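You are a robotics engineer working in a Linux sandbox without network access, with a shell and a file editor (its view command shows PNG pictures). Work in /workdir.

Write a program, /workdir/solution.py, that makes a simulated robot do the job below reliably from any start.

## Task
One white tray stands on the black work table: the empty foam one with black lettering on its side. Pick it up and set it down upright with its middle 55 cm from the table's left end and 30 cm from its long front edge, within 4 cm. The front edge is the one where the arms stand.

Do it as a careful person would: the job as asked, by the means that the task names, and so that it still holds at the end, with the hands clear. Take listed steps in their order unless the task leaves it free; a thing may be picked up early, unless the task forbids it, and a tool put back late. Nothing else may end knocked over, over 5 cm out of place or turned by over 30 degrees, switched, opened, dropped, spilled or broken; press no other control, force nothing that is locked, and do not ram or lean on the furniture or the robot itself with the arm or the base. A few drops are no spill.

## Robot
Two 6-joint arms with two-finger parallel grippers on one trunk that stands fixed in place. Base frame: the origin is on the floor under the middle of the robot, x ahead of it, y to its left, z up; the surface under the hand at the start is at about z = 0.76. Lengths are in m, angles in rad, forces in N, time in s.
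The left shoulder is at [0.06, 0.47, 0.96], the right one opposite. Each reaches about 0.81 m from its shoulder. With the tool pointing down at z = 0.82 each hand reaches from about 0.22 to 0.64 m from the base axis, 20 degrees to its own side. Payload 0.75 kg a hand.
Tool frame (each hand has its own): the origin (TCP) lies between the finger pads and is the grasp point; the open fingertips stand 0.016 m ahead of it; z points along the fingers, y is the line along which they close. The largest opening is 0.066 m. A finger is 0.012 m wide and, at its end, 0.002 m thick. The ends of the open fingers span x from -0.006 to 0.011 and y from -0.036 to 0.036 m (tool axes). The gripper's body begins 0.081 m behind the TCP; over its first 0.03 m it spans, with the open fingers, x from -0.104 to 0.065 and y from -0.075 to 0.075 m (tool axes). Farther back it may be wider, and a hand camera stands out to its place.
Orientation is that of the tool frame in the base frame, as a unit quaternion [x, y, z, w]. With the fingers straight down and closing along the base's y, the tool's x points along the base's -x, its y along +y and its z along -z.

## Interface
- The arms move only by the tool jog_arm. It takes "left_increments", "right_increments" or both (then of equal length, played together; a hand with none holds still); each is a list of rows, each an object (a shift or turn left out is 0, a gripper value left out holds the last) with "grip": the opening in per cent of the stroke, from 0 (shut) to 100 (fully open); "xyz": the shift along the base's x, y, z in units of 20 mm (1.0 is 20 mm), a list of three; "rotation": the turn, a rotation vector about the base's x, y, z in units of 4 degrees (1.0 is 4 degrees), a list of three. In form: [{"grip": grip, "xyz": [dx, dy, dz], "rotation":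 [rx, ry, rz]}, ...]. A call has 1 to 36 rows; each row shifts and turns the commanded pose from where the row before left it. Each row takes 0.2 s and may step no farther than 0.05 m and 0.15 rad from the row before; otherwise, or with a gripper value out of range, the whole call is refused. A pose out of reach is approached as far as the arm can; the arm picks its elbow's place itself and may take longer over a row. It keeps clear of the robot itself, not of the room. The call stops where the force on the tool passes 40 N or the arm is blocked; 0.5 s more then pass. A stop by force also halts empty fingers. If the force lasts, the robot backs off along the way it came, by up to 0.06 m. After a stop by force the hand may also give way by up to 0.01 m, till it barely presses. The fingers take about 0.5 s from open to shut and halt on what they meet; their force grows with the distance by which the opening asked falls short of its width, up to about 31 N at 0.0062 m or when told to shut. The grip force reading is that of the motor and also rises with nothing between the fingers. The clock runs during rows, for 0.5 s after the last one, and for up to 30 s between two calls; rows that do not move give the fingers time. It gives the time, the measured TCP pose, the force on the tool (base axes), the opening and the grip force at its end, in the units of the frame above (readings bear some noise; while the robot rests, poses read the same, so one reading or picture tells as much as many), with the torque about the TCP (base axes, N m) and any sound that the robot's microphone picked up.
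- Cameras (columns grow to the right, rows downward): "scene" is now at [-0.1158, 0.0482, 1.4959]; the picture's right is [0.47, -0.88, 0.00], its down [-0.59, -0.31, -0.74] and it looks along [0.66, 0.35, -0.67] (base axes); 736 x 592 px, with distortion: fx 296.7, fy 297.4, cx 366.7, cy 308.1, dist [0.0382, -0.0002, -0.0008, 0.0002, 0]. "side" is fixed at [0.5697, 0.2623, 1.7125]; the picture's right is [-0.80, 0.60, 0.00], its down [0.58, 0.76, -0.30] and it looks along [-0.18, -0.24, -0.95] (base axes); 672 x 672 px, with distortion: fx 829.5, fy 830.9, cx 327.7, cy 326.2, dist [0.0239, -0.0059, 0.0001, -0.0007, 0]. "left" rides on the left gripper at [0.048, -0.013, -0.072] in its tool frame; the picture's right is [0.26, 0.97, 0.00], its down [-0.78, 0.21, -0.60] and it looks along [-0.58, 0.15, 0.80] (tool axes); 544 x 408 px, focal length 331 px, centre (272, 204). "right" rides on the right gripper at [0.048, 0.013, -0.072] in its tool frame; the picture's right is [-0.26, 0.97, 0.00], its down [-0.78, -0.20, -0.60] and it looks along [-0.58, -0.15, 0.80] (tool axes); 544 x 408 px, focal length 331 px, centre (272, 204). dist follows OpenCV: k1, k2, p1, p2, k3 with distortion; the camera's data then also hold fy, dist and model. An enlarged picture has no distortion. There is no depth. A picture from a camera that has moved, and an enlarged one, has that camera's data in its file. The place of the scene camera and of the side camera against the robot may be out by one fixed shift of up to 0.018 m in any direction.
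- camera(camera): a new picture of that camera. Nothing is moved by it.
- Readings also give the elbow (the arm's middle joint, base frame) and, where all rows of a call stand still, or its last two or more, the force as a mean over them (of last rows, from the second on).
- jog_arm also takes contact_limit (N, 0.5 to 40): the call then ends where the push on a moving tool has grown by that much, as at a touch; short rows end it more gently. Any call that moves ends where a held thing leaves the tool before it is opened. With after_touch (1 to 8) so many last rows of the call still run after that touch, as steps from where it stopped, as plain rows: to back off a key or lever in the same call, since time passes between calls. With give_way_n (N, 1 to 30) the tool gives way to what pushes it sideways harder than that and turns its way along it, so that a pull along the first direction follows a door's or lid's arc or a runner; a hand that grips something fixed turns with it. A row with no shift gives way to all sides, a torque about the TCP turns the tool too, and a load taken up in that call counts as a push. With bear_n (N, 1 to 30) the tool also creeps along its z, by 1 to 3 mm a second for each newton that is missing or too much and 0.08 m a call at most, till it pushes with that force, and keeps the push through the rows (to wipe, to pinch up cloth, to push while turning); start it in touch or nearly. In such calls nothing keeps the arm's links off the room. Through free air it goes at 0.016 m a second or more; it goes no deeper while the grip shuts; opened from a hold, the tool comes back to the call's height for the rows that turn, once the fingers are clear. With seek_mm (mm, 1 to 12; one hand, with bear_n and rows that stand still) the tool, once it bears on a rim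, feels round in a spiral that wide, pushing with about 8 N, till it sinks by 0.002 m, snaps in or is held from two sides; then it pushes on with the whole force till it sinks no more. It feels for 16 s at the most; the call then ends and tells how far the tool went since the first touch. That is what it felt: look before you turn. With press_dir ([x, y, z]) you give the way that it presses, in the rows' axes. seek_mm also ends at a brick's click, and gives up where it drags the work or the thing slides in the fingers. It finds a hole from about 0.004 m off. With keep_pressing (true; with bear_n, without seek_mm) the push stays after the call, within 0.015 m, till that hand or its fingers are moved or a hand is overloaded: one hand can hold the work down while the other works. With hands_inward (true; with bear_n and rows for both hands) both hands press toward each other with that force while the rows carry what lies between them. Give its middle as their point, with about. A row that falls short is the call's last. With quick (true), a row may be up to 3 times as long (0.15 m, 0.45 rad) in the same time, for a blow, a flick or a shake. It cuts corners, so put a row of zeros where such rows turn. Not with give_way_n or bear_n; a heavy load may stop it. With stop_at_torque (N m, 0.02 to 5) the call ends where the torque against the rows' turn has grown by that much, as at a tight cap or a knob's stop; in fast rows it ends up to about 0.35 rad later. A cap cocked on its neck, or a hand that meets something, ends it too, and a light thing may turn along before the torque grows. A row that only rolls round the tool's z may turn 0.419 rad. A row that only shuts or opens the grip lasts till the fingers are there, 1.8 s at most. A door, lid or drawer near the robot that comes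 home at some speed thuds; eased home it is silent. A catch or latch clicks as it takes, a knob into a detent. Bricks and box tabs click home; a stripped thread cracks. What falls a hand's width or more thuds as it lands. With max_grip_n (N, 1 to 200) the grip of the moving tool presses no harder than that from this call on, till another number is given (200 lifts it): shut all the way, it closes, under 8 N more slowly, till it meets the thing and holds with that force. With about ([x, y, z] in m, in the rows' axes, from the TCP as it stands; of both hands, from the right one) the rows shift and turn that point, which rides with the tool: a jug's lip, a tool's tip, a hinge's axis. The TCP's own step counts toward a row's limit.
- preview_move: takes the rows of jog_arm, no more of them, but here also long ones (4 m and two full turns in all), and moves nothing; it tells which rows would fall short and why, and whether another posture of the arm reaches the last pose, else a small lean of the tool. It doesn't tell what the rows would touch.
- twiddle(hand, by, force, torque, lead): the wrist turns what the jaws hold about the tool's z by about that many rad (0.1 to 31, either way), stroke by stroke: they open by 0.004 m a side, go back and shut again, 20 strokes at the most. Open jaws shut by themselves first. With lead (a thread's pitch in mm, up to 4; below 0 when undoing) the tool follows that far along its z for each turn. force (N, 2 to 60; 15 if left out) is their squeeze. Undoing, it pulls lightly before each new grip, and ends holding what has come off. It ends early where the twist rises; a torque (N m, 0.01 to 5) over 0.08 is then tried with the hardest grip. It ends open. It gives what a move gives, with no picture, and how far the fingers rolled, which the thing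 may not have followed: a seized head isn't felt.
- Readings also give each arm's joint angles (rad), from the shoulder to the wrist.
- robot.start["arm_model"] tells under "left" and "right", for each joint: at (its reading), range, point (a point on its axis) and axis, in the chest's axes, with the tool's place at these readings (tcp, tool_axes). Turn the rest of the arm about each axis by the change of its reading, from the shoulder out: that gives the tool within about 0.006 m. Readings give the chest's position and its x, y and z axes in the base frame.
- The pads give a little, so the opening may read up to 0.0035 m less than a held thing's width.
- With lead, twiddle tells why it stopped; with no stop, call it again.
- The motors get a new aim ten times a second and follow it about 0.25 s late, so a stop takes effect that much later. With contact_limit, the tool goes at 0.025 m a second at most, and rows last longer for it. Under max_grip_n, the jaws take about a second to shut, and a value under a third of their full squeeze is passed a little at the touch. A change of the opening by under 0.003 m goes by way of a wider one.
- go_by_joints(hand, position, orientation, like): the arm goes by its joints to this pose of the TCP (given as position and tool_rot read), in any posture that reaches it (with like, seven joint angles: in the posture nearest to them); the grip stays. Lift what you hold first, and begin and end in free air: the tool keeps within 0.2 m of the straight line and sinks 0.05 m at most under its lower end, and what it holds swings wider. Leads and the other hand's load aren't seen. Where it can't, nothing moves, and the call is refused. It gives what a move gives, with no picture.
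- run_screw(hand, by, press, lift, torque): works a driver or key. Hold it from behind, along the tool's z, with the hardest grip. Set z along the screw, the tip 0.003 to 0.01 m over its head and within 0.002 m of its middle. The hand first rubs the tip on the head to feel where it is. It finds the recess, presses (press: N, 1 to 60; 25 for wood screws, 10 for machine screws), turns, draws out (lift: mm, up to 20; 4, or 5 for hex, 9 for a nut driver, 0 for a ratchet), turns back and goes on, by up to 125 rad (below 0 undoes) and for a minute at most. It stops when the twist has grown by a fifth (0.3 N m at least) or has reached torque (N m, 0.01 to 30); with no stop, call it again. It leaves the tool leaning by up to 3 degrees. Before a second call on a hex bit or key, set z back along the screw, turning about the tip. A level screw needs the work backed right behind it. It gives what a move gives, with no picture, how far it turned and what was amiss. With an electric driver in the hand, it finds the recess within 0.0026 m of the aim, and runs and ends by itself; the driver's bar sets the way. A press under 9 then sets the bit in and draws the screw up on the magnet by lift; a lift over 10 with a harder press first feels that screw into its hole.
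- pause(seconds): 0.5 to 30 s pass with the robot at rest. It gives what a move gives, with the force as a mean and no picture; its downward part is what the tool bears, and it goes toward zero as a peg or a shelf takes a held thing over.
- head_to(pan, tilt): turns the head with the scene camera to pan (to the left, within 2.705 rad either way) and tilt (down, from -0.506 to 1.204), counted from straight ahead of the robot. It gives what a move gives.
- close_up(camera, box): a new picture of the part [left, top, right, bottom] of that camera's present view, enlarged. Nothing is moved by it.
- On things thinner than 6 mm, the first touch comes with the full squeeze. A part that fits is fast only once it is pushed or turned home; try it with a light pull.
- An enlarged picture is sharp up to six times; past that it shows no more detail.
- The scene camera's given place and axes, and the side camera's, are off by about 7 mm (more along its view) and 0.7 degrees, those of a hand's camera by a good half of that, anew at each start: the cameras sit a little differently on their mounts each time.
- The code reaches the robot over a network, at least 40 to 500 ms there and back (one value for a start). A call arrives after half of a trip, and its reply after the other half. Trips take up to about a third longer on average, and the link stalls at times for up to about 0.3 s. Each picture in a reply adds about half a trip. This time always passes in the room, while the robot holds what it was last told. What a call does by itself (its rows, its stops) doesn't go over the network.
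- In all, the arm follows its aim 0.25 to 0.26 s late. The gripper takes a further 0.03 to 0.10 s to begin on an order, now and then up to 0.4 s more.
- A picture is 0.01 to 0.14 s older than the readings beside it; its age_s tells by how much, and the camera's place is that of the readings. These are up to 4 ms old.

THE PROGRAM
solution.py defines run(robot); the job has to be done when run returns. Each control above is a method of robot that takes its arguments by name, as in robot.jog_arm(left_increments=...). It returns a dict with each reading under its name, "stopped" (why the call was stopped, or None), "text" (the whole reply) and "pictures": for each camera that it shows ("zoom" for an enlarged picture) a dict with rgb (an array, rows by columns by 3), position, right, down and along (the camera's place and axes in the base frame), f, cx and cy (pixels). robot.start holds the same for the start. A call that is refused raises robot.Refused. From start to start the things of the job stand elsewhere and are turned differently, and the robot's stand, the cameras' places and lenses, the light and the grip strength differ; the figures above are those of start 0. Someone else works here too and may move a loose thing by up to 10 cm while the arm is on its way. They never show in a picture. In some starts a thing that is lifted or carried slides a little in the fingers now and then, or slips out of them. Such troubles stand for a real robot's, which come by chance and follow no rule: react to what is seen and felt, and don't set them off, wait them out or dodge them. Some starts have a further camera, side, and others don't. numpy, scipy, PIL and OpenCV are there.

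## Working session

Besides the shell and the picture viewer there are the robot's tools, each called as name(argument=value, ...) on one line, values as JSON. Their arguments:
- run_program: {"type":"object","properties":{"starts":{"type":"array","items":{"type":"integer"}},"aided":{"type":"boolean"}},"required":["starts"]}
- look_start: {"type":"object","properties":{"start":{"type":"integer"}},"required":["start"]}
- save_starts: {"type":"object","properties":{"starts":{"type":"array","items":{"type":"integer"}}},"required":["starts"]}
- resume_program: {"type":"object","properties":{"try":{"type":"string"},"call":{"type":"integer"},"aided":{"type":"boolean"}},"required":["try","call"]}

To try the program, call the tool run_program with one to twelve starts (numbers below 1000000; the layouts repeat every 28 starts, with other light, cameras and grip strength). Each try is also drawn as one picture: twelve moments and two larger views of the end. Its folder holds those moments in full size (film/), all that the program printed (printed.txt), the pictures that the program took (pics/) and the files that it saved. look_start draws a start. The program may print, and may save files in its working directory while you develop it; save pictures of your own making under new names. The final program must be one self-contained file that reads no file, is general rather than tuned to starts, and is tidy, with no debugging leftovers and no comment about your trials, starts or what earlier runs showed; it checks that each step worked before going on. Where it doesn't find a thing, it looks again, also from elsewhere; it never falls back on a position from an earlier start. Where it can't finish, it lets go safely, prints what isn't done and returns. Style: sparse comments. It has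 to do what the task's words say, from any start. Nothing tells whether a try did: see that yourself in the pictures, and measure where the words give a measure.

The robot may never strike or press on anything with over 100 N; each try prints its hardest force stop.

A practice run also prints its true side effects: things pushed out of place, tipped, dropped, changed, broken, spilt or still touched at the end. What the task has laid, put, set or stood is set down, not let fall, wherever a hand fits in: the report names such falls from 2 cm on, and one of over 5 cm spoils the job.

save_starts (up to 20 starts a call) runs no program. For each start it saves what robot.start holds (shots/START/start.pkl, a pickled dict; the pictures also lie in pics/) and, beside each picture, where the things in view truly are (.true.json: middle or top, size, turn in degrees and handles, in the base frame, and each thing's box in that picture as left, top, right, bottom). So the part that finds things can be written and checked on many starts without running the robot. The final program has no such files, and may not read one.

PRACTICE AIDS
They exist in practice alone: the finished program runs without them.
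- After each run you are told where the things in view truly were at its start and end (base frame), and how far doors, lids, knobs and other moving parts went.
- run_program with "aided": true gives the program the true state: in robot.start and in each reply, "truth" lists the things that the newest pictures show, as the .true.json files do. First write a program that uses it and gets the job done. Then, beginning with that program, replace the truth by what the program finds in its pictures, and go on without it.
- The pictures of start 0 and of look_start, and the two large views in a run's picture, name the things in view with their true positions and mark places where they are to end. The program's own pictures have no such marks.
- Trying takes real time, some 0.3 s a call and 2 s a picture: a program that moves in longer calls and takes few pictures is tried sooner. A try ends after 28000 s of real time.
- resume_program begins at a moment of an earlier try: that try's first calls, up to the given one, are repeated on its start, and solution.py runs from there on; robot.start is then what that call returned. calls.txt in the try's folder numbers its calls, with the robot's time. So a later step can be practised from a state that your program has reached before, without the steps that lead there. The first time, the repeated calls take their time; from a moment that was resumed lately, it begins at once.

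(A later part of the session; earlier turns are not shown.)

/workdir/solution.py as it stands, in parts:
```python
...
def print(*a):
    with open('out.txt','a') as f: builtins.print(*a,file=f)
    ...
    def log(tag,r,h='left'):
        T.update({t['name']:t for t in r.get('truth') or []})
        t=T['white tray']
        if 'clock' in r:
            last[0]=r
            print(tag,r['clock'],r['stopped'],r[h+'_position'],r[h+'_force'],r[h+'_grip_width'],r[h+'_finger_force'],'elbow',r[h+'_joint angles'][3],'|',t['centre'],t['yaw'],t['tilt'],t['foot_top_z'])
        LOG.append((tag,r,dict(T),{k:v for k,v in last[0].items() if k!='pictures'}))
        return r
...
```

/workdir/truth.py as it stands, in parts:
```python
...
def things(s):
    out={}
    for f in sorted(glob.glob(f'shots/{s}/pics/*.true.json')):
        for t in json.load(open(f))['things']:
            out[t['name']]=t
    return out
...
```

```bash
cd /workdir; cat > clean.py <<'E'
"""Carries the white foam tray to its place on the work table.

Places are reckoned as the head camera sees them. The tray's outline ties each hand's
camera, and with it the hand itself and the table's front edge, to that view.
"""
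import copy
import itertools
from collections import namedtuple

import cv2
import numpy as np
from scipy.ndimage import gaussian_filter1d, map_coordinates
from scipy.spatial.transform import Rotation as Rot

FROM_FRONT, FROM_LEFT = 0.30, 0.55
TOLERANCE, CLOSE_ENOUGH = 0.04, 0.018
MAX_ROUNDS = 12
TABLE_Z = 0.76
UP = np.array([0.0, 0.0, 1.0])

# The tray. Its pose is x, y, z of its underside's middle, tilt about x and y, and yaw.
HALF = np.array([0.2, 0.1375, 0.0])
CORNER_RADIUS, WALL, WALL_FOOT, WALL_TOP = 0.028, 0.024, 0.003, 0.0965

GRIP_FORCE = 14  # a hard squeeze crushes the foam
GRIP_HEIGHT = 0.074
HOVER = 0.10
LIFT = 0.033
LAG = 0.007  # a sinking hand comes to rest this far above its aim
MAX_REACH = 0.565  # level distance from shoulder to wrist
STAND_FRONT = 0.17
DOWN = Rot.from_quat([0, 1, 0, 0])

# What the open fingers cover in the left hand's picture; the right one's is mirrored.
FINGERS = ([[-40, 125], [180, 92], [180, 150], [45, 420], [-40, 420]],
           [[385, 140], [350, 190], [385, 420], [590, 420], [590, 262]])
HEAD_DOUBT = np.full(6, 0.01)
HAND_DOUBT = np.array([0.012, 0.012, 0.006, 0.06, 0.06, 0.06])
HEAD_AIMS = ((0.1, 0.85), (0.5, 0.8), (-0.4, 0.8))

Fit = namedtuple("Fit", "values hits share oddness")
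Edge = namedtuple("Edge", "angle distance")
Grip = namedtuple("Grip", "side point normal lean")


class Stuck(Exception):
    pass


# ---------------------------------------------------------------- geometry

def heading(angle):
    return np.stack([np.cos(angle), np.sin(angle), np.zeros_like(angle)], -1)


def about_z(angle):
    return Rot.from_rotvec(np.multiply.outer(angle, UP))


def attitude(pose):
    return Rot.from_rotvec([pose[3], pose[4], 0]) * about_z(pose[5])


def level_pose(x, y, yaw, height=0.0):
    return np.array([x, y, TABLE_Z + height, 0, 0, yaw])


def place_of(pose):
    return pose[[0, 1, 5]]


def apart(a, b):
    return np.linalg.norm(a[:2] - b[:2])


def unmoved(pose, before, limit):
    return pose is not None and apart(pose, before) + 0.2 * abs(pose[5] - before[5]) < limit


def tray_contour():
    core = HALF - CORNER_RADIUS
    points, normals = [], []
    for k in range(4):
        out, along = heading(k * np.pi / 2), heading((k + 1) * np.pi / 2)
        steps = [(s, out) for s in np.linspace(-1, 1, 32 if k % 2 else 22)]
        steps += [(1, heading((k + part) * np.pi / 2)) for part in (0.25, 0.5, 0.75)]
        points += [core * (out + s * along) + CORNER_RADIUS * n for s, n in steps]
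        normals += [n for _, n in steps]
    return np.array(points), np.array(normals)


CONTOUR, NORMALS = tray_contour()


def air_under(pose):
    return attitude(pose).apply(CONTOUR)[:, 2].min() + pose[2] - TABLE_Z


def gap_to_tray(points, place):
    local = about_z(-place[2]).apply(points - [*place[:2], 0])
    beyond = (np.abs(local) - HALF + CORNER_RADIUS)[:, :2]
    inside = np.minimum(beyond.max(1), 0)
    return np.linalg.norm(np.maximum(beyond, 0), axis=1) + inside - CORNER_RADIUS


# ---------------------------------------------------------------- seeing

class View:
    """A picture together with its camera."""

    def __init__(self, picture, hand=None):
        self.rgb = cv2.GaussianBlur(picture["rgb"].astype(np.float32), (0, 0), 0.8)
        self.white = self.rgb.min(axis=2)
        self.eye = np.array(picture["position"], float)
        self.axes = np.array([picture[k] for k in ("right", "down", "along")], float)
        self.focal = np.array([picture["f"], picture.get("fy", picture["f"])])
        self.centre = np.array([picture["cx"], picture["cy"]])
        self.dist = picture.get("dist", np.zeros(5))
        self.size = np.array(self.white.shape[::-1])
        self.clear = np.ones(self.white.shape, np.float32)
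        if hand:
            cv2.fillPoly(self.clear, [np.array(f, np.int32) for f in FINGERS], 0)
        if hand == "right":
            self.clear = self.clear[:, ::-1]

    def project(self, points):
        q = (points - self.eye) @ self.axes.T
        x, y = (q[..., i] / np.maximum(q[..., 2], 1e-3) for i in (0, 1))
        k1, k2, p1, p2, k3 = self.dist
        r2 = np.minimum(x * x + y * y, 4.0)
        gain = 1 + r2 * (k1 + r2 * (k2 + r2 * k3))
        u = x * gain + 2 * p1 * x * y + p2 * (r2 + 2 * x * x)
        v = y * gain + 2 * p2 * x * y + p1 * (r2 + 2 * y * y)
        return np.stack([u, v], -1) * self.focal + self.centre

    def corrected(self, error, pivot=None):
        pivot = self.eye if pivot is None else pivot
        turn = Rot.from_rotvec(error[3:])
        view = copy.copy(self)
        view.eye = pivot + turn.apply(self.eye - pivot) + error[:3]
        view.axes = turn.apply(self.axes)
        return view

    def tint(self, tray):
        """How coloured each pixel is, with the tray's rim as the white reference."""
        rim = attitude(tray).apply(CONTOUR - WALL / 2 * NORMALS + WALL_TOP * UP) + tray[:3]
        colours = np.stack([sample(self.rgb[..., i], self.project(rim)) for i in range(3)], 1)
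        colours = colours[colours.sum(1) >= 0.6 * colours.sum(1).max()] + 1
        rgb = self.rgb / np.median(colours / colours.mean(1, keepdims=True), axis=0)
        return np.ptp(rgb, axis=2) / (rgb.max(axis=2) + 20)


def sample(image, pixels):
    return map_coordinates(image, [pixels[..., 1], pixels[..., 0]], order=1)


def outline(view, pose, contour=CONTOUR):
    """The tray's silhouette in the picture: pixels and their outward normals."""
    turn = attitude(pose).as_matrix()
    rays = contour - (view.eye - pose[:3]) @ turn
    height = np.where((rays * NORMALS).sum(1) > 0, WALL_TOP, WALL_FOOT)
    points = (contour + np.outer(height, UP)) @ turn.T + pose[:3]
    pixels = view.project(points)
    along = view.project(points + 1e-3 * np.cross(UP, NORMALS) @ turn.T) - pixels
    along /= np.linalg.norm(along, axis=1, keepdims=True) + 1e-12
    return pixels, along[:, ::-1] * [-1, 1]


def find_edges(view, pixels, normals, reach):
    """The best step from bright to dark along each normal."""
    steps = np.arange(-reach - 4, reach + 4.1, 0.5)
    lines = pixels[:, None] + steps[:, None] * normals[:, None]
    level = sample(view.white, lines)
    clear = gaussian_filter1d(sample(view.clear, lines), 2.5) > 0.995
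    fall = -gaussian_filter1d(level, 2.0, order=1)
    strength = fall / (gaussian_filter1d(level, 4.0) + 15)
    peak = (fall >= np.roll(fall, 1, 1)) & (fall > np.roll(fall, -1, 1))
    peak &= clear & (strength > 0.04) & (np.abs(steps) <= reach)
    merit = peak * np.minimum(strength, 0.15) * (1 - 0.5 * np.abs(steps) / reach)
    return lines[np.arange(len(lines)), merit.argmax(1)], peak.any(1)


def snap(view, model, guess, prior, doubt, reaches):
    """Adjusts the model's values until its outline lies on the picture's edges."""
    def misses(values):
        return ((model(prior + values * doubt)[0] - edges) * normals).sum(1)

    scaled, unit = (guess - prior) / doubt, np.eye(len(guess))
    for reach in reaches:
        pixels, normals = model(prior + scaled * doubt)
        edges, found = find_edges(view, pixels, normals, reach)
        miss = misses(scaled)
        slope = np.stack([(misses(scaled + 1e-4 * d) - miss) / 1e-4 for d in unit], 1)
        rest = miss / 2
        for _ in range(6):
            weighted = slope.T * found / (1 + (4 * rest / reach) ** 2) ** 2 / max(reach, 4)
            step = np.linalg.solve(weighted @ slope + unit, weighted @ miss + scaled)
            rest = miss - slope @ step
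        scaled = scaled - step
    hits = np.sum(found & (np.abs(misses(scaled)) < 2))
    share = hits / max(np.sum(sample(view.clear, pixels) > 0.99), 1)
    return Fit(prior + scaled * doubt, hits, share, scaled @ scaled)


def search(view, model, prior, doubt):
    """Snaps the model from the most promising of many guesses around the prior."""
    pixels, normals = model(prior)
    near = (np.abs(pixels / view.size - 0.5) < 0.7).all(1)
    slope = np.array([(model(prior + 1e-4 * d)[0] - pixels) / 1e-4 for d in np.diag(doubt)])
    draws = np.random.default_rng(0).normal(0, 1.3, (5000, len(prior)))
    trials = pixels[near] + np.tensordot(draws, slope[:, near], 1)
    inner, outer = trials - 10 * normals[near], trials + 10 * normals[near]
    seen = sample(view.clear, inner) * sample(view.clear, outer) > 0.99
    step = np.log((sample(view.white, inner) + 15) / (sample(view.white, outer) + 15))
    scores = (np.clip(step, -0.3, 0.6) * seen).sum(1)
    fits = [snap(view, model, prior + draw * doubt, prior, doubt, (24, 16, 8, 4, 3))
            for draw in [0, *draws[np.argsort(scores)[-7:]]]]
    return max(fits, key=lambda fit: fit.hits - fit.oddness / 2)


def spot_tray(view):
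    """The tray's rough pose anywhere on the table, or None."""
    places = np.array(list(itertools.product(np.arange(0.28, 0.85, 0.02),
                                             np.arange(-0.7, 0.7, 0.02), [TABLE_Z])))
    level = np.log(view.white + 15)
    guesses, scores = [], []
    for yaw in np.arange(0, np.pi, np.pi / 18):
        normals = about_z(yaw).apply(NORMALS[::3])
        points = places[:, None] + about_z(yaw).apply(CONTOUR[::3])
        middle = (points + places[:, None]) / 2 + WALL_TOP * UP
        points[..., 2] += WALL_TOP * (((points - view.eye) * normals).sum(-1) > 0)
        inner, outer, middle = (sample(level, view.project(p)) for p in
                                (points - 0.02 * normals, points + 0.02 * normals, middle))
        score = (np.clip(np.minimum(inner, middle) - outer, -0.3, 0.9) * (outer > 0)).mean(1)
        guesses.append(np.array([*places[score.argmax(), :2], yaw]))
        scores.append(score.max())
    fits = [snap(view, lambda v: outline(view, level_pose(*v)), guesses[i], guesses[i],
                 np.array([0.05, 0.05, 0.3]), (14, 10, 6, 4, 3))
            for i in np.argsort(scores)[-4:] if scores[i] > 0.4]
    best = max(fits, key=lambda fit: fit.hits, default=None)
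    return level_pose(*best.values) if best and best.hits >= 50 else None


def track_tray(view, expected, grip=None):
    """The tray's pose near the expected one, or None. A grip squashes the foam a little."""
    give = np.outer((grip.point - CONTOUR) @ grip.normal, grip.normal) if grip else 0
    fit = search(view, lambda v: outline(view, v, CONTOUR + v[6] * give), np.r_[expected, 0.02],
                 np.array([0.015, 0.015, 0.012, 0.06, 0.06, 0.08, 0.012]))
    return fit.values[:6] if fit.hits >= 60 else None


def head_error(view, tray):
    """The head camera's mounting error, as far as the tray on the level table shows it."""
    fit = search(view, lambda v: outline(view.corrected(v[3:]), level_pose(*v[:3])),
                 np.r_[place_of(tray), np.zeros(6)], np.r_[0.02, 0.02, 0.06, HEAD_DOUBT])
    return fit.values[3:] if fit.hits >= 70 else None


def hand_error(view, tcp, tray):
    """How far the hand is from its reading, judged by its view of the tray, or None."""
    fit = search(view, lambda v: outline(view.corrected(v, tcp), tray), np.zeros(6), HAND_DOUBT)
    return fit.values if fit.hits >= 15 and fit.share > 0.6 and fit.oddness < 25 else None


def table_edge(view, tray, angles):
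    """The line where the dark top gives way to the coloured floor, by its outward normal."""
    coloured = np.clip((view.tint(tray) - 0.07) / 0.1, 0, 1)
    across, along = np.arange(0.03, 1.1, 0.002), np.arange(-0.6, 0.6, 0.01)
    best, best_score = None, 12.0
    for angle in angles:
        out, side = heading(angle), heading(angle + np.pi / 2)
        points = tray[:3] + across[:, None, None] * out + along[:, None] * side
        points = points[(points[..., 0] > STAND_FRONT - 0.05).any(1)]
        pixels = view.project(points)
        seen = (sample(view.clear, pixels) > 0.99) & (points[..., 0] > STAND_FRONT - 0.05)
        floor = sample(coloured, pixels) * seen
        top = (1 - floor) * seen * (sample(view.white, pixels) < 120)
        inside = np.minimum.reduce([top[:-14], top[5:-9], top[10:-4]])
        score = gaussian_filter1d(np.clip(inside + floor[14:] - 1, 0, 1).sum(1), 1.0)
        if score.max() > best_score:
            best = Edge(angle, across[score.argmax() + 12] + tray[:3] @ out)
            best_score = score.max()
    # From beyond the edge, the table's side and frame would be taken for its top.
    return best if best and view.eye @ heading(best.angle) < best.distance + 0.02 else None


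def clutter(view, tray, front, left):
    """Points of the table that aren't seen to be bare, and how much each one counts."""
    points = np.array(list(itertools.product(np.arange(STAND_FRONT, 0.95, 0.01),
                                             np.arange(-0.8, 0.8, 0.01), [TABLE_Z])))
    stand = points[:, 0] <= STAND_FRONT
    on_table = np.all([points @ heading(e.angle) < e.distance - 0.02 for e in (front, left)], 0)
    pixels = view.project(points)
    white = sample(view.white, pixels)
    busy = (sample(view.tint(tray), pixels) > 0.2) | (white > 1.6 * np.median(white[on_table]) + 25)
    cover = np.zeros_like(view.white)
    cv2.fillConvexPoly(cover, cv2.convexHull(outline(view, tray)[0].astype(np.int32)), 1)
    hidden = sample(cv2.dilate(cover, np.ones((7, 7))), pixels) > 0
    weights = np.where(hidden, 0.03, busy) * on_table * (gap_to_tray(points, place_of(tray)) > 0.01)
    weights[stand] = 3
    return points[weights > 0], weights[weights > 0]


# ---------------------------------------------------------------- planning

def routes(start, goal, to_front):
    """Ways to the goal as rows of x, y, yaw: straight, or by a lane nearer the front edge."""
    for turn, lane in itertools.product(np.radians([0, -20, 20, -40, 40]), (None, 0, 0.04, 0.08)):
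        end = np.array([*goal, start[2] + turn])
        corners = [start, end]
        if lane is not None:
            pull = max((end - start) @ to_front + lane, 0)
            corners[1:1] = [start + pull * to_front, end + lane * to_front]
        route = [start]
        for a, b in zip(corners, corners[1:]):
            steps = np.ceil(max(apart(a, b) / 0.05, abs(a[2] - b[2]) / 0.2) - 0.1)
            route += list(np.linspace(a, b, int(steps) + 1)[1:])
        yield np.array(route)


def route_cost(route, obstacles):
    points, weights = obstacles
    gaps = np.array([gap_to_tray(points, place) for place in route])
    closing = np.maximum(np.minimum(gaps[0], 0.05) - gaps.min(0), 0)
    length = sum(map(apart, route, route[1:]))
    return 8 * closing @ weights + 3 * length + 1.2 * abs(route[-1, 2] - route[0, 2])


def grips():
    """Pinches on the tray's walls, in its own frame, each with a cost for its awkwardness."""
    for side, wall, offset, lean in itertools.product(
            ("left", "right"), range(4), np.linspace(-0.08, 0.08, 9), np.linspace(-0.2, 0.2, 5)):
        normal = heading(wall * np.pi / 2)
        point = (HALF - WALL / 2) * normal + offset * np.cross(UP, normal) + GRIP_HEIGHT * UP
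        cost = 0.6 * (offset / 0.05) ** 2 + 0.8 * (lean / 0.2) ** 2 + 0.3 * (wall % 2 == 0)
        yield Grip(side, point, normal, lean), cost


def strain(grip, route, shoulder):
    """How hard it is for the arm to keep this grip at each place of the route."""
    turns = about_z(route[:, 2])
    wrist = grip.point + 0.2 * np.sin(grip.lean) * np.cross(grip.normal, UP)
    reach = np.linalg.norm((route + turns.apply(wrist) - shoulder)[:, :2], axis=1)
    far_side = np.maximum(turns.apply(grip.normal)[:, 0] - 0.3, 0)
    cost = (np.maximum(reach - 0.5, 0) / 0.05) ** 2 + 4 * far_side
    return np.where((reach > 0.2) & (reach < MAX_REACH), cost, np.inf)


def plan(tray, goal, to_front, obstacles, shoulders):
    """The next grip and route: to the goal, or to where the other hand can take over."""
    options, costs = zip(*grips())
    best, best_cost = None, np.inf
    for route in routes(place_of(tray), goal, to_front):
        base = route_cost(route, obstacles)
        if base >= best_cost:
            continue
        table = np.array([strain(g, route, shoulders[g.side]) + c for g, c in zip(options, costs)])
        first = np.maximum.accumulate(table, 1)
        second = np.maximum.accumulate(table[:, ::-1], 1)[:, ::-1].min(0) + 3.0
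        second[0], second[-1] = np.inf, 0
        total = base + first + second
        index, stop = np.unravel_index(total.argmin(), total.shape)
        if total[index, stop] < best_cost:
            best, best_cost = (options[index], route[:stop + 1]), total[index, stop]
    if best is None:
        raise Stuck("the tray or its place is out of reach")
    return best


def tool_pose(grip, tray, outward):
    """The hand's pose for a grip, with its camera looking along the wall toward outward."""
    turn = about_z(tray[5])
    normal = turn.apply(grip.normal)
    along = np.cross(UP, normal)
    along = along if along @ outward >= 0 else -along
    rotation = Rot.from_rotvec(grip.lean * normal) * about_z(np.arctan2(along[1], along[0])) * DOWN
    return turn.apply(grip.point) + [*tray[:2], TABLE_Z], rotation


# ---------------------------------------------------------------- moving

class Arm:
    def __init__(self, robot, side):
        self.robot, self.side = robot, side
        start = robot.start
        self.shoulder = np.add(start["chest position"], start["arm_model"][side]["point"][1])
        inward = -np.sign(self.shoulder[1])
        self.rest_position = self.shoulder + [0.24, 0.02 * inward, 0.18]
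        self.rest_rotation = about_z(inward * np.pi / 4) * DOWN
        self.error = np.zeros(6)
        self.read(start)
        self.aim = self.position, self.rotation

    def read(self, reply):
        self.position = np.array(reply[self.side + "_position"])
        self.rotation = Rot.from_quat(reply[self.side + "_tool_rot"])
        self.width = reply[self.side + "_grip_width"]

    def pose(self):
        return self.position + self.error[:3], Rot.from_rotvec(self.error[3:]) * self.rotation

    def jog(self, rows, aim, **options):
        reply = self.robot.jog_arm(**{self.side + "_increments": rows}, **options)
        self.read(reply)
        failed = (reply["stopped"] or "out of reach" in reply["text"]
                  or np.linalg.norm(self.position - aim[0]) > 0.05)
        self.aim = (self.position, self.rotation) if failed else aim
        return not failed

    def move(self, position, rotation, step=0.03, **options):
        """Goes straight to a pose, turning by way of the wrist's middle range."""
        position = position - self.error[:3]
        rotation = Rot.from_rotvec(-self.error[3:]) * rotation
        ends = [(r * self.rest_rotation.inv()).as_rotvec() for r in (self.aim[1], rotation)]
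        way = max(np.linalg.norm(position - self.aim[0]), np.linalg.norm(ends[1] - ends[0]) / 4)
        count = int(way / step) + 1
        points = np.linspace(self.aim[0], position, count + 1)
        turns = Rot.from_rotvec(np.linspace(*ends, count + 1)) * self.rest_rotation
        twists = (turns[1:] * turns[:-1].inv()).as_rotvec(degrees=True)
        rows = [{"xyz": (shift / 0.02).tolist(), "rotation": (twist / 4).tolist()}
                for shift, twist in zip(np.diff(points, axis=0), twists)]
        for first in range(0, count, 35):
            last = min(first + 35, count)
            if not self.jog(rows[first:last] + [{}], (points[last], turns[last]), **options):
                return False
        return True

    def rise(self, height):
        for _ in range(3):
            position, rotation = self.pose()
            if position[2] > height - 0.025:
                return
            self.move(np.array([*position[:2], height]), rotation, 0.012)
        if self.pose()[0][2] < height - 0.035:
            raise Stuck(f"the {self.side} hand can't rise")

    def travel(self, position, rotation):
        return self.move(position, rotation) or self.move(position, rotation, 0.01)

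    def park(self):
        if np.linalg.norm(self.pose()[0] - self.rest_position) > 0.04:
            self.rise(TABLE_Z + GRIP_HEIGHT + HOVER)
            if not self.travel(self.rest_position, self.rest_rotation):
                raise Stuck(f"the {self.side} arm can't draw back")

    def shut(self):
        self.jog([{"grip": 0}, {}, {}, {}], self.aim, max_grip_n=GRIP_FORCE)

    def open(self):
        for _ in range(3):
            if self.width < 0.06:
                self.jog([{"grip": 100}, {}], self.aim)
        if self.width < 0.045:
            raise Stuck(f"the {self.side} hand doesn't open")

    def holds_wall(self):
        return abs(self.width - WALL) < 0.007


class Job:
    def __init__(self, robot):
        self.robot = robot
        self.arms = {side: Arm(robot, side) for side in ("right", "left")}
        self.scene = self.head_error = self.tray = None
        self.front = self.left = self.goal = None
        self.grip = self.in_hand = None

    def picture(self, camera):
        picture = self.robot.camera(camera=camera)["pictures"][camera]
        return View(picture, camera if camera in self.arms else None)

    def close_up(self, pose):
        middle = pose[:3] + WALL_TOP / 2 * UP
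        depth = (middle - self.scene.eye) @ self.scene.axes[2]
        half = np.minimum(self.scene.focal * [0.38, 0.305] / depth, self.scene.size / 2 - 1)
        centre = np.clip(self.scene.project(middle), half, self.scene.size - half)
        box = [int(v) for v in (*(centre - half), *(centre + half))]
        return View(self.robot.close_up(camera="scene", box=box)["pictures"]["zoom"])

    def look(self, expected):
        view = self.close_up(expected).corrected(self.head_error)
        return track_tray(view, expected, self.grip)

    def locate(self):
        self.scene = self.picture("scene")
        rough = spot_tray(self.scene)
        if rough is not None and self.head_error is None:
            self.head_error = head_error(self.close_up(rough), rough)
        if rough is None or self.head_error is None:
            return False
        self.scene = self.scene.corrected(self.head_error)
        self.tray = self.look(rough)
        return self.tray is not None

    def find_tray(self):
        if self.head_error is not None and (self.locate() or self.locate()):
            return
        for pan, tilt in HEAD_AIMS * 2:
            self.robot.head_to(pan=pan, tilt=tilt)
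            self.robot.pause(seconds=0.5)
            self.head_error = self.goal = None
            if self.locate():
                return
        raise Stuck("the tray isn't to be seen on the table")

    def sight(self, arm):
        """Ties a hand to the tray by its camera. Gives the corrected view, or None."""
        view = self.picture(arm.side)
        before, self.tray = self.tray, self.look(self.tray)
        if self.tray is None:
            self.tray = before
            return None
        if not unmoved(self.tray, before, 0.006):
            return None
        error = hand_error(view, arm.position, level_pose(*place_of(self.tray)))
        if error is None:
            return None
        arm.error = error
        return view.corrected(error, arm.position)

    def survey(self):
        """Finds the goal from the table's edges. The stand can hide the front one from the head."""
        arm = self.arms["left"]
        front = left = None
        for x, beside, z, yaw in ((0.30, 0.30, 1.16, -1.57), (0.38, 0.24, 1.14, -1.75),
                                  (0.27, 0.15, 1.14, 0.0), (0.27, 0.18, 1.12, -1.4)):
            spot = np.array([x, np.clip(self.tray[1] + beside, 0.2, 0.6), z])
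            arm.travel(spot, about_z(yaw) * DOWN)
            view = self.sight(arm) or (self.locate() and self.sight(arm))
            if self.tray is None:
                return
            if not view:
                continue
            tray = level_pose(*place_of(self.tray))
            front = front or table_edge(view, tray, np.radians(np.arange(155, 205, 0.4)))
            for source in (self.scene, view) if front else ():
                left = left or table_edge(source, tray, [front.angle - np.pi / 2])
            if left:
                self.front, self.left = front, left
                self.goal = (heading(front.angle) * (front.distance - FROM_FRONT)
                             + heading(left.angle) * (left.distance - FROM_LEFT))[:2]
                return
        raise Stuck("the table's edges aren't to be seen")

    def grasp(self, grip, route):
        """Brings the fingers down astride the wall and shuts them."""
        arm, planned = self.arms[grip.side], self.tray
        midway = (route[0] + route[-1]) / 2
        outward = about_z(planned[5] - midway[2]).apply(
            about_z(midway[2]).apply(grip.point) + midway - arm.shoulder)
        sighted = False
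        for height in (HOVER, HOVER - 0.022):
            position, rotation = tool_pose(grip, self.tray, outward)
            if not arm.travel(position + height * UP, rotation):
                return False
            sighted = bool(self.sight(arm) or self.sight(arm))
            if not unmoved(self.tray, planned, 0.015):
                return False
        if not sighted:
            return False
        position, rotation = tool_pose(grip, self.tray, outward)
        arm.move(position + (HOVER - 0.035) * UP, rotation, 0.005)
        arm.move(position - LAG * UP, rotation, 0.005, contact_limit=9)
        if arm.pose()[0][2] > position[2] + 0.012:
            return False
        arm.shut()
        if not arm.holds_wall():
            return False
        self.grip = grip
        return self.watch(self.tray) and unmoved(self.tray, planned, 0.04)

    def watch(self, expected):
        """Sees how the tray sits in the hand; true while it is well held."""
        arm = self.arms[self.grip.side]
        pose = self.look(expected)
        if pose is None:
            pose = self.look(self.tray)
        if pose is None:
            self.in_hand = None
            return False
        position, rotation = arm.pose()
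        self.tray = pose
        back = attitude(pose).inv()
        self.in_hand = back.apply(position - pose[:3]), back * rotation
        point, turn = self.in_hand
        upright = Rot.from_rotvec(self.grip.lean * self.grip.normal).apply(UP)
        return (arm.holds_wall() and point[2] < WALL_TOP - 0.003
                and turn.apply(-UP) @ upright > np.cos(0.22))

    def bring(self, place, height, step):
        """Takes the held tray, level, to a place; true while it is well held."""
        target = level_pose(*place, height)
        point, turn = self.in_hand
        self.arms[self.grip.side].move(attitude(target).apply(point) + target[:3],
                                       attitude(target) * turn, step)
        return self.watch(level_pose(*place, max(height, 0)))

    def carry(self, route):
        for extra in (0, 0, 0.005, 0.01):
            if not self.bring(route[0], LIFT + extra, 0.006):
                return
            if air_under(self.tray) > 0.008:
                break
        else:
            return
        for place in route[1:]:
            if not self.bring(place, LIFT, 0.012) or apart(self.tray, place) > 0.03:
                return
            if air_under(self.tray) < 0.008 and not self.bring(place, LIFT, 0.006):
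                return
        self.tray[:2] = route[-1, :2]

    def set_down(self):
        arm, place = self.arms[self.grip.side], place_of(self.tray)
        for press in (0.002, 0.008, 0.014):
            if arm.width < 0.005:
                return
            if self.in_hand is None:
                position, rotation = arm.pose()
                position[2] = TABLE_Z + GRIP_HEIGHT - LAG
                arm.move(position, rotation, 0.005)
                return
            self.bring(place, -LAG - press, 0.005)
            if self.in_hand and self.tray[2] < TABLE_Z + 0.005:
                return

    def let_go(self):
        if self.grip and (self.in_hand is None or self.tray[2] > TABLE_Z + 0.005):
            self.set_down()
        self.grip = self.in_hand = None
        for arm in self.arms.values():
            arm.open()
            arm.park()

    def do(self):
        shoulders = {side: arm.shoulder for side, arm in self.arms.items()}
        for _ in range(MAX_ROUNDS):
            self.let_go()
            self.find_tray()
            if self.goal is None:
                self.survey()
            if self.goal is None:
                continue
            if apart(self.tray, self.goal) < CLOSE_ENOUGH:
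                break
            obstacles = clutter(self.scene, self.tray, self.front, self.left)
            grip, route = plan(self.tray, self.goal, heading(self.front.angle), obstacles, shoulders)
            if self.grasp(grip, route):
                self.carry(route)
        else:
            self.let_go()
            self.find_tray()
        if self.goal is None or apart(self.tray, self.goal) > TOLERANCE:
            raise Stuck("the tray couldn't be brought to its place")
        if np.hypot(*self.tray[3:5]) > 0.08:
            raise Stuck("the tray doesn't stand level")


def run(robot):
    job = Job(robot)
    try:
        job.do()
        print(f"Done: the tray stands {100 * apart(job.tray, job.goal):.1f} cm from its place.")
    except (Stuck, robot.Refused) as trouble:
        print(f"Not done, the tray isn't set in its place: {trouble}.")
        try:
            job.let_go()
        except (Stuck, robot.Refused) as further:
            print(f"The hands aren't clear: {further}.")
E
cat > tail.py <<'E'


# ======== development tracing
def _trace():
    import time
    np.set_printoptions(precision=3, suppress=True, linewidth=200)
    def out(*a):
        with open('out.txt', 'a') as f: print(*a, file=f)
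    g = globals(); state = {}
    class Spy:
        def __init__(s, r): s.r = r; s.start = r.start; s.Refused = r.Refused
        def __getattr__(s, n):
            def call(**k):
                r = getattr(s.r, n)(**k)
                t = [t for t in r.get('truth') or [] if t['name'] == 'white tray']
                tt = ('| T', t[0]['centre'], t[0]['yaw'], t[0]['tilt'], t[0]['foot_top_z'][0]) if t else ()
                if n == 'jog_arm':
                    h = 'left' if 'left_increments' in k else 'right'
                    out(r['clock'], h, len(k[h + '_increments']), r[h + '_position'], r[h + '_force'], 'w', r[h + '_grip_width'], 'el', r[h + '_joint angles'][3], 'q7', r[h + '_joint angles'][6], 'STOP ' + r['stopped'] if r['stopped'] else '', ['NOTE ' + l for l in r['text'].split('\n') if not l.startswith(('left_', 'right_', 'chest', 'clock', 'head', 'stopped')) and 'allow' not in l] or '', *tt)
                return r
            return call
    def wrap(owner, name, show):
        f = owner[name] if isinstance(owner, dict) else getattr(owner, name)
        def w(*a, **k):
            r = f(*a, **k); m = show(r, *a)
            if m is not None: out('   ', name, *m)
            return r
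        owner.__setitem__(name, w) if isinstance(owner, dict) else setattr(owner, name, w)
    wrap(g, 'search', lambda r, *a: state.update(fit=(int(r.hits), round(float(r.share), 2), round(float(r.oddness), 1))))
    for n in ('track_tray', 'head_error', 'hand_error'): wrap(g, n, lambda r, *a: (r, state['fit']))
    wrap(g, 'spot_tray', lambda r, *a: (r,))
    wrap(g, 'table_edge', lambda r, *a: (r and (round(float(np.degrees(r.angle)), 1), round(float(r.distance), 3)),))
    wrap(g, 'plan', lambda r, *a: (r[0].side, r[0].point, round(r[0].lean, 2), 'from', r[1][0], 'to', r[1][-1], len(r[1]), 'goal', a[1]))
    wrap(Job, 'grasp', lambda r, *a: (r,))
    wrap(Job, 'watch', lambda r, s, *a: (r, s.in_hand and s.in_hand[0], 'air', round(air_under(s.tray), 3)))
    f = g['run']; g['run'] = lambda robot: f(Spy(robot))
_trace()
E
cat clean.py tail.py > solution.py
cat > t4.py <<'E'
from clean import *; import truth,time
np.set_printoptions(precision=3,suppress=True,linewidth=200)
for s in range(28):
    T=truth.things(s); t=T['white tray']; tb=T['work table']['top']
    tray=level_pose(*t['centre'][:2],np.radians(t['yaw'])); v=View(truth.start(s)['pictures']['scene'])
    f=Edge(np.pi,0.35-tb[0]); l=Edge(np.pi/2,tb[1]+0.9); goal=np.array([tb[0]-.05,tb[1]+.35])
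    t0=time.time(); r=spot_tray(v)
    g,route=plan(tray,goal,heading(np.pi),clutter(v,tray,f,l),{'left':np.array([.06,.47,.96]),'right':np.array([.06,-.47,.96])})
    print(s,None if r is None else round(apart(r,tray),3),g.side,g.point[:2],round(g.lean,1),route[0],route[-1],'minx',route[:,0].min().round(3),len(route),'RELAY' if apart(route[-1],goal)>.001 else '',round(time.time()-t0,1))
E
python3 t4.py
```

```text
0 0.008 left [0.188 0.02 ] -0.1 [0.537 0.204 1.518] [ 0.5   -0.05   1.518] minx 0.5 7  0.5
1 0.021 right [0.04  0.126] 0.1 [0.458 0.105 2.985] [ 0.5   -0.15   2.985] minx 0.458 8  0.7
2 0.023 left [0.188 0.02 ] 0.0 [0.509 0.172 1.676] [ 0.47  -0.058  1.676] minx 0.47 7 RELAY 0.8
3 None left [-0.188 -0.04 ] -0.1 [ 0.507  0.135 -1.257] [ 0.5   -0.15  -1.257] minx 0.46 9  0.8
4 0.009 left [0.188 0.04 ] -0.1 [0.481 0.183 1.763] [ 0.5   -0.15   1.763] minx 0.46 10  0.7
5 0.008 right [-0.188  0.04 ] 0.1 [0.406 0.176 1.536] [ 0.5   -0.15   1.885] minx 0.406 10  0.7
6 0.006 right [ 0.188 -0.04 ] 0.1 [ 0.465  0.099 -1.501] [ 0.55  -0.2   -1.152] minx 0.465 8  0.6
7 0.017 right [ 0.188 -0.02 ] 0.0 [ 0.427  0.084 -1.501] [ 0.5   -0.15  -1.501] minx 0.427 7  0.6
8 0.021 left [-0.188 -0.04 ] -0.1 [ 0.536  0.096 -1.344] [ 0.5   -0.15  -1.344] minx 0.5 6  0.6
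9 0.009 right [-0.188 -0.04 ] -0.1 [ 0.567 -0.004  0.   ] [ 0.55 -0.15  0.  ] minx 0.55 5  1.2
10 0.011 right [ 0.188 -0.02 ] 0.1 [ 0.471  0.08  -1.571] [ 0.55  -0.2   -1.222] minx 0.471 8  1.1
11 0.023 left [0.188 0.04 ] -0.1 [0.434 0.198 2.286] [ 0.5   -0.15   1.937] minx 0.434 9  1.3
12 0.014 left [0.188 0.   ] 0.0 [0.451 0.089 3.107] [ 0.5   -0.05   2.409] minx 0.451 6  1.2
13 0.013 left [0.188 0.02 ] 0.0 [0.599 0.177 1.728] [ 0.47  -0.057  1.728] minx 0.47 9 RELAY 1.4
14 0.006 left [-0.    -0.126] 0.0 [0.43  0.182 2.845] [ 0.447 -0.008  3.244] minx 0.43 5 RELAY 0.6
15 0.009 left [-0.188  0.   ] 0.0 [ 0.423  0.087 -0.279] [ 0.5   -0.05  -0.977] minx 0.423 6  0.6
16 0.007 right [ 0.188 -0.04 ] 0.1 [ 0.401  0.175 -1.414] [ 0.5   -0.15  -1.065] minx 0.401 9  0.6
17 0.016 right [ 0.188 -0.04 ] 0.1 [ 0.524  0.124 -1.885] [ 0.5   -0.2   -1.536] minx 0.5 9  0.8
18 0.009 left [-0.188  0.06 ] 0.1 [ 0.465  0.145 -0.105] [ 0.5   -0.15  -0.454] minx 0.46 9  0.8
19 0.467 right [ 0.188 -0.06 ] 0.1 [ 0.433  0.159 -1.379] [ 0.5   -0.15  -1.379] minx 0.433 8  0.6
20 0.013 right [-0.188  0.02 ] 0.1 [0.424 0.087 1.745] [ 0.5   -0.15   1.745] minx 0.424 7  0.6
21 0.02 right [-0.188  0.02 ] 0.1 [0.441 0.145 1.431] [ 0.5  -0.2   1.78] minx 0.441 9  0.6
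22 0.011 right [0.188 0.06 ] -0.2 [ 0.482  0.128 -3.124] [ 0.55  -0.15  -3.124] minx 0.47 10  0.8
23 0.001 right [-0.188  0.   ] 0.0 [0.467 0.125 0.855] [ 0.5   -0.15   1.553] minx 0.46 9  0.6
24 0.014 right [-0.188  0.06 ] 0.1 [0.414 0.202 1.693] [ 0.5   -0.15   2.042] minx 0.414 10  0.6
25 0.009 right [-0.188 -0.02 ] 0.0 [0.416 0.082 0.297] [ 0.5   -0.2    0.297] minx 0.416 7  0.4
26 0.008 left [0.188 0.06 ] -0.1 [0.522 0.158 1.745] [ 0.5   -0.15   1.745] minx 0.46 11  0.7
27 0.011 right [-0.188  0.02 ] 0.0 [0.472 0.117 1.187] [ 0.5   -0.15   1.885] minx 0.46 9  0.6
```

```bash
cd /workdir; cat clean.py tail.py > solution.py; python3 -c "import solution"; wc -l clean.py
```

```text
669 clean.py
```

run_program(starts=[0,1,2,3,13,19,22,23], aided=true)

```text
start 0: the program ran to its end; ended at 57 s after 41 calls; force stops 0; side effects: none; picture: runs/007_start0/film.png
truly, at the start (base frame, m): white tray middle [0.537, 0.204, 0.815], turned 87.0 degrees; work table top [0.55, -0.4, 0.76], turned -90.0 degrees; lid middle [0.79, 0.172, 0.923], turned -110.0 degrees; ink bottle middle [0.79, 0.172, 0.844], turned -110.0 degrees; rinse water bottle middle [0.77, 0.382, 0.844], turned -90.0 degrees
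truly, at the end (base frame, m): white tray middle [0.502, -0.053, 0.815], turned 87.0 degrees; work table top [0.55, -0.4, 0.76], turned -90.0 degrees; spray bottle trigger middle [0.53, -0.611, 0.985], turned to -0.0 degrees (shut 0.0, open 20.0); spray bottle middle [0.53, -0.647, 0.895], turned -90.0 degrees
truly, parts that move: spray bottle trigger turns from 0 (shut) to 20 (open) degrees: -0 at the start, -0 to -0 on the way, -0 at the end; reset button slides from 0 (shut) to 4 (open) mm: -0 at the start, -0 to -0 on the way, -0 at the end; start button slides from 0 (shut) to 4 (open) mm: -0 at the start, -0 to -0 on the way, -0 at the end; stop button slides from 0 (shut) to 4 (open) mm: -0 at the start, -0 to -0 on the way, -0 at the end; purge button slides from 0 (shut) to 4 (open) mm: -0 at the start, -0 to -0 on the way, -0 at the end
Done: the tray stands 0.1 cm from its place.

start 1: the program ran to its end; ended at 61 s after 49 calls; force stops 0; side effects: none; picture: runs/007_start1/film.png
truly, at the start (base frame, m): white tray middle [0.458, 0.105, 0.815], turned 171.0 degrees; work table top [0.55, -0.5, 0.76], turned -90.0 degrees
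truly, at the end (base frame, m): white tray middle [0.502, -0.153, 0.815], turned 172.0 degrees; work table top [0.55, -0.5, 0.76], turned -90.0 degrees
Done: the tray stands 0.2 cm from its place.

start 2: the program ran to its end; ended at 161 s after 99 calls; force stops 0; side effects: none; picture: runs/007_start2/film.png
truly, at the start (base frame, m): white tray middle [0.509, 0.172, 0.815], turned 96.0 degrees; work table top [0.6, -0.5, 0.76], turned -90.0 degrees
truly, at the end (base frame, m): white tray middle [0.556, -0.15, 0.815], turned 110.0 degrees; work table top [0.6, -0.5, 0.76], turned -90.0 degrees; spray bottle trigger middle [0.58, -0.711, 0.985], turned to -0.0 degrees (shut 0.0, open 20.0)
truly, parts that move: spray bottle trigger turns from 0 (shut) to 20 (open) degrees: -0 at the start, -0 to -0 on the way, -0 at the end
Done: the tray stands 0.4 cm from its place.

start 3: the program ran to its end; ended at 117 s after 68 calls; force stops 0; side effects: none; picture: runs/007_start3/film.png
truly, at the start (base frame, m): white tray middle [0.507, 0.135, 0.815], turned -72.0 degrees; work table top [0.55, -0.5, 0.76], turned -90.0 degrees
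truly, at the end (base frame, m): white tray middle [0.499, -0.152, 0.815], turned -72.0 degrees; work table top [0.55, -0.5, 0.76], turned -90.0 degrees
truly, parts that move: spray bottle trigger turns from 0 (shut) to 20 (open) degrees: -0 at the start, -0 to -0 on the way, -0 at the end
Done: the tray stands 0.1 cm from its place.

start 13: the program ran to its end; ended at 272 s after 157 calls; force stops 0; side effects: none; picture: runs/007_start13/film.png
truly, at the start (base frame, m): white tray middle [0.599, 0.177, 0.815], turned 99.0 degrees; work table top [0.6, -0.5, 0.76], turned -90.0 degrees
truly, at the end (base frame, m): white tray middle [0.524, -0.151, 0.815], turned 100.0 degrees; work table top [0.6, -0.5, 0.76], turned -90.0 degrees
Done: the tray stands 0.4 cm from its place.

start 19: the program ran to its end; ended at 58 s after 43 calls; force stops 0; side effects: none; picture: runs/007_start19/film.png
truly, at the start (base frame, m): white tray middle [0.433, 0.159, 0.815], turned -79.0 degrees; work table top [0.55, -0.5, 0.76], turned -90.0 degrees
truly, at the end (base frame, m): white tray middle [0.505, -0.15, 0.815], turned -78.0 degrees; work table top [0.55, -0.5, 0.76], turned -90.0 degrees
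truly, parts that move: spray bottle trigger turns from 0 (shut) to 20 (open) degrees: -0 at the start, -0 to -0 on the way, -0 at the end
Done: the tray stands 0.1 cm from its place.

start 22: the program ran to its end; ended at 119 s after 81 calls; force stops 0; side effects: none; picture: runs/007_start22/film.png
truly, at the start (base frame, m): white tray middle [0.482, 0.128, 0.815], turned -179.0 degrees; work table top [0.6, -0.5, 0.76], turned -90.0 degrees
truly, at the end (base frame, m): white tray middle [0.553, -0.15, 0.815], turned 128.0 degrees; work table top [0.6, -0.5, 0.76], turned -90.0 degrees; spray bottle trigger middle [0.58, -0.711, 0.985], turned to -0.0 degrees (shut 0.0, open 20.0)
truly, parts that move: spray bottle trigger turns from 0 (shut) to 20 (open) degrees: -0 at the start, -0 to -0 on the way, -0 at the end
Done: the tray stands 0.2 cm from its place.

start 23: the program ran to its end; ended at 83 s after 53 calls; force stops 0; side effects: none; picture: runs/007_start23/film.png
truly, at the start (base frame, m): white tray middle [0.467, 0.125, 0.815], turned 49.0 degrees; work table top [0.55, -0.5, 0.76], turned -90.0 degrees
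truly, at the end (base frame, m): white tray middle [0.505, -0.15, 0.815], turned 89.0 degrees; work table top [0.55, -0.5, 0.76], turned -90.0 degrees
truly, parts that move: emergency stop slides from 0 (shut) to 8 (open) mm: 0 at the start, 0 to 0 on the way, 0 at the end; right feed button slides from 0 (shut) to 4 (open) mm: -0 at the start, -0 to -0 on the way, -0 at the end
Done: the tray stands 0.0 cm from its place.
```

```bash
cd /workdir; cat > tr.sh <<'E'
#!/bin/bash
grep -v track_tray $1/out.txt | sed -E 's/ +/ /g; s/ el [0-9.]+ q7 [-0-9.]+//; s/, / /g' | cut -c1-190
E
chmod +x tr.sh; ./tr.sh runs/007_start13 | head -64; for s in 2 3 22; do echo == $s; ./tr.sh runs/007_start$s | grep -E "plan|grasp|False|STOP|NOTE|None"; done
```

```text
3.6 right 14 [0.3017 -0.4493 1.1399] [0.9 1.9 -9.4] w 0.066 | T [0.599 0.177 0.815] 99.0 0 0.76
6.7 left 11 [0.3022 0.452 1.139] [-0.1 1.6 -8.8] w 0.066 | T [0.599 0.177 0.815] 99.0 0 0.76
 spot_tray [0.602 0.188 0.76 0. 0. 1.729]
 head_error [-0.001 0. 0.012 0.002 0.004 0. ] (119 0.99 1.7)
15.0 left 8 [0.299 0.4878 1.1616] [-9.9 -2.4 -11.7] w 0.066 | T [0.599 0.177 0.815] 99.0 0 0.76
 hand_error [-0.008 0.003 -0.002 0.094 0.086 0.091] (47 0.81 7.5)
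 table_edge (179.8 -0.229)
 table_edge (89.8 0.409)
 plan left [0.188 0.06 0.074] -0.2 from [0.606 0.189 1.728] to [ 0.529 -0.143 1.728] 10 goal [ 0.529 -0.143]
22.3 left 15 [0.5198 0.3634 0.9345] [-12.7 4.6 -0.3] w 0.066 | T [0.599 0.177 0.815] 99.0 0 0.76
 hand_error [-0.004 0.013 -0.001 0.032 0.032 0.038] (25 0.89 2.3)
25.4 left 2 [0.5171 0.3531 0.9135] [-14.1 5.0 -1.6] w 0.066 | T [0.599 0.177 0.815] 99.0 0 0.76
 hand_error [-0.003 0.014 0. 0.025 0.012 0.039] (25 0.86 2.0)
28.8 left 4 [0.5184 0.3527 0.9019] [-0.1 0.3 4.6] w 0.066 | T [0.599 0.177 0.815] 99.0 0 0.76
32.9 left 16 [0.5191 0.3508 0.83] [2.5 -2.1 5.5] w 0.066 | T [0.599 0.177 0.815] 99.0 0 0.76
37.4 left 4 [0.5183 0.3519 0.8286] [-2.3 0.8 4.6] w 0.0238 | T [0.599 0.176 0.815] 99.0 0 0.76
 watch True [0.191 0.061 0.069] air -0.001
 grasp True
40.5 left 7 [0.5117 0.3559 0.844] [-0.1 0.9 -9.6] w 0.0238 | T [0.591 0.181 0.823] 99.0 2 0.759
 watch True [0.192 0.057 0.063] air 0.003
43.0 left 3 [0.5175 0.3557 0.8523] [-13.1 1.2 -2.9] w 0.0232 | T [0.596 0.181 0.827] 98.0 4 0.759
 watch True [0.192 0.056 0.064] air 0.003
45.4 left 3 [0.5176 0.356 0.8526] [2.2 -1.5 -2.5] w 0.0232 | T [0.597 0.181 0.827] 99.0 3 0.758
 watch True [0.193 0.055 0.064] air 0.003
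47.7 left 2 [0.5174 0.3565 0.8532] [-5.8 0.3 -7.4] w 0.0232 | T [0.597 0.181 0.827] 99.0 3 0.758
 watch True [0.193 0.054 0.064] air 0.004
52.0 left 12 [0.5161 0.3582 0.828] [5.7 -2.8 16.5] w 0.0232 | T [0.595 0.18 0.815] 99.0 0 0.76
 watch True [0.193 0.057 0.067] air 0.001
54.5 left 2 [0.511 0.3597 0.8176] [1.3 0.1 3.3] w 0.066 | T [0.595 0.18 0.815] 99.0 0 0.76
57.6 left 11 [0.5059 0.3614 0.9179] [0.9 0.7 -9.0] w 0.066 | T [0.595 0.18 0.815] 99.0 0 0.76
60.9 left 12 [0.3071 0.4324 1.1372] [1.5 -1.8 -7.9] w 0.066 | T [0.595 0.18 0.815] 99.0 0 0.76
 spot_tray [0.599 0.192 0.76 0. 0. 1.738]
 plan left [0.188 0.06 0.074] -0.2 from [0.602 0.192 1.731] to [ 0.529 -0.143 1.731] 10 goal [ 0.529 -0.143]
66.5 left 12 [0.5116 0.3571 0.9338] [-14.1 4.1 -0.4] w 0.066 | T [0.595 0.18 0.815] 99.0 0 0.76
 hand_error [-0.003 0.015 0. 0.038 0.01 0.047] (25 0.93 2.7)
69.6 left 2 [0.5158 0.3533 0.9168] [2.9 -1.2 6.5] w 0.066 | T [0.595 0.18 0.815] 99.0 0 0.76
 hand_error [-0.003 0.014 0. 0.027 0.011 0.041] (25 0.86 2.1)
72.9 left 4 [0.5146 0.3556 0.9047] [1.6 0.5 5.2] w 0.066 | T [0.595 0.18 0.815] 99.0 0 0.76
77.0 left 16 [0.5134 0.3544 0.8318] [2.9 0.0 5.4] w 0.066 | T [0.595 0.18 0.815] 99.0 0 0.76
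80.9 left 4 [0.5133 0.3548 0.8303] [-3.7 1.6 4.4] w 0.0238 | T [0.596 0.179 0.815] 99.0 0 0.76
 watch True [0.191 0.061 0.071] air -0.001
 grasp True
84.4 left 8 [0.5061 0.3592 0.8459] [-1.3 0.9 -8.9] w 0.0238 | T [0.587 0.185 0.823] 99.0 2 0.759
 watch True [0.192 0.058 0.065] air 0.003
86.9 left 3 [0.5104 0.3591 0.8529] [-7.7 1.4 -1.4] w 0.0232 | T [0.59 0.184 0.826] 99.0 3 0.759
 watch True [0.192 0.057 0.066] air 0.003
89.4 left 3 [0.5104 0.3596 0.853] [0.4 -1.2 -5.1] w 0.0232 | T [0.592 0.185 0.826] 99.0 3 0.759
 watch True [0.193 0.056 0.066] air 0.003
91.8 left 3 [0.5107 0.3602 0.8537] [3.0 -1.2 -6.7] w 0.0232 | T [0.591 0.185 0.827] 99.0 3 0.758
 watch True [0.193 0.055 0.066] air 0.004
96.1 left 12 [0.509 0.3622 0.829] [7.0 -2.3 15.7] w 0.0235 | T [0.589 0.185 0.815] 100.0 0 0.76
 watch True [0.193 0.057 0.068] air 0.001
98.9 left 2 [0.5034 0.3635 0.8203] [-2.5 0.8 3.3] w 0.0653 | T [0.589 0.185 0.815] 99.0 0 0.76
102.0 left 11 [0.4989 0.3671 0.9169] [-0.2 0.9 -7.9] w 0.0653 | T [0.589 0.185 0.815] 99.0 0 0.76
105.2 left 11 [0.3061 0.4337 1.1356] [1.8 -1.3 -7.6] w 0.0653 | T [0.589 0.185 0.815] 99.0 0 0.76
 spot_tray [0.593 0.192 0.76 0. 0. 1.741]
 plan left [0.188 0.06 0.074] -0.2 from [0.596 0.197 1.736] to [ 0.529 -0.143 1.736] 10 goal [ 0.529 -0.143]
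110.8 left 12 [0.5038 0.3622 0.9347] [-13.4 5.6 -0.5] w 0.0653 | T [0.589 0.185 0.815] 99.0 0 0.76
 hand_error [-0.003 0.015 0. 0.038 0.011 0.045] (26 0.93 2.7)
113.7 left 2 [0.5078 0.3591 0.9173] [2.9 -0.2 6.7] w 0.0653 | T [0.589 0.185 0.815] 99.0 0 0.76
 hand_error [-0.003 0.014 0. 0.027 0.013 0.04 ] (25 0.86 2.2)
117.3 left 4 [0.508 0.3601 0.9037] [1.1 -0.1 6.5] w 0.0653 | T [0.589 0.185 0.815] 99.0 0 0.76
121.4 left 16 [0.5071 0.3588 0.8318] [2.4 -0.9 5.1] w 0.0653 | T [0.589 0.185 0.815] 99.0 0 0.76
125.2 left 4 [0.507 0.36 0.8304] [1.9 1.1 6.6] w 0.0238 | T [0.589 0.185 0.815] 99.0 0 0.76
== 2
 plan left [0.188 0. 0.074] 0.0 from [0.519 0.182 1.667] to [ 0.482 -0.049 1.916] 7 goal [ 0.562 -0.142]
 grasp True
 watch False [0.191 0.001 0.098] air 0.02
 watch False [0.19 0.002 0.099] air -0.002
 plan right [0. 0.126 0.074] 0.0 from [ 0.481 -0.043 1.913] to [ 0.562 -0.142 1.913] 4 goal [ 0.562 -0.142]
 grasp True
 plan right [0. 0.126 0.074] 0.0 from [ 0.476 -0.054 1.914] to [ 0.562 -0.142 1.914] 4 goal [ 0.562 -0.142]
 grasp True
== 3
 plan left [0.188 0. 0.074] 0.0 from [0.508 0.129 1.888] to [ 0.46 -0.063 1.888] 6 goal [ 0.501 -0.159]
 grasp True
 plan right [0. 0.126 0.074] 0.0 from [ 0.461 -0.064 1.886] to [ 0.501 -0.159 1.886] 3 goal [ 0.501 -0.159]
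 grasp True
== 22
 plan right [0.188 0.08 0.074] -0.2 from [0.489 0.137 3.164] to [ 0.56 -0.143 3.164] 10 goal [ 0.56 -0.143]
 grasp False
 plan right [0.188 0.08 0.074] -0.2 from [0.495 0.109 3.031] to [ 0.56 -0.143 3.031] 9 goal [ 0.56 -0.143]
 grasp False
 plan right [-0.06 -0.126 0.074] 0.1 from [ 0.498 0.087 -0.21 ] to [ 0.56 -0.143 -0.908] 9 goal [ 0.56 -0.143]
 grasp True
```

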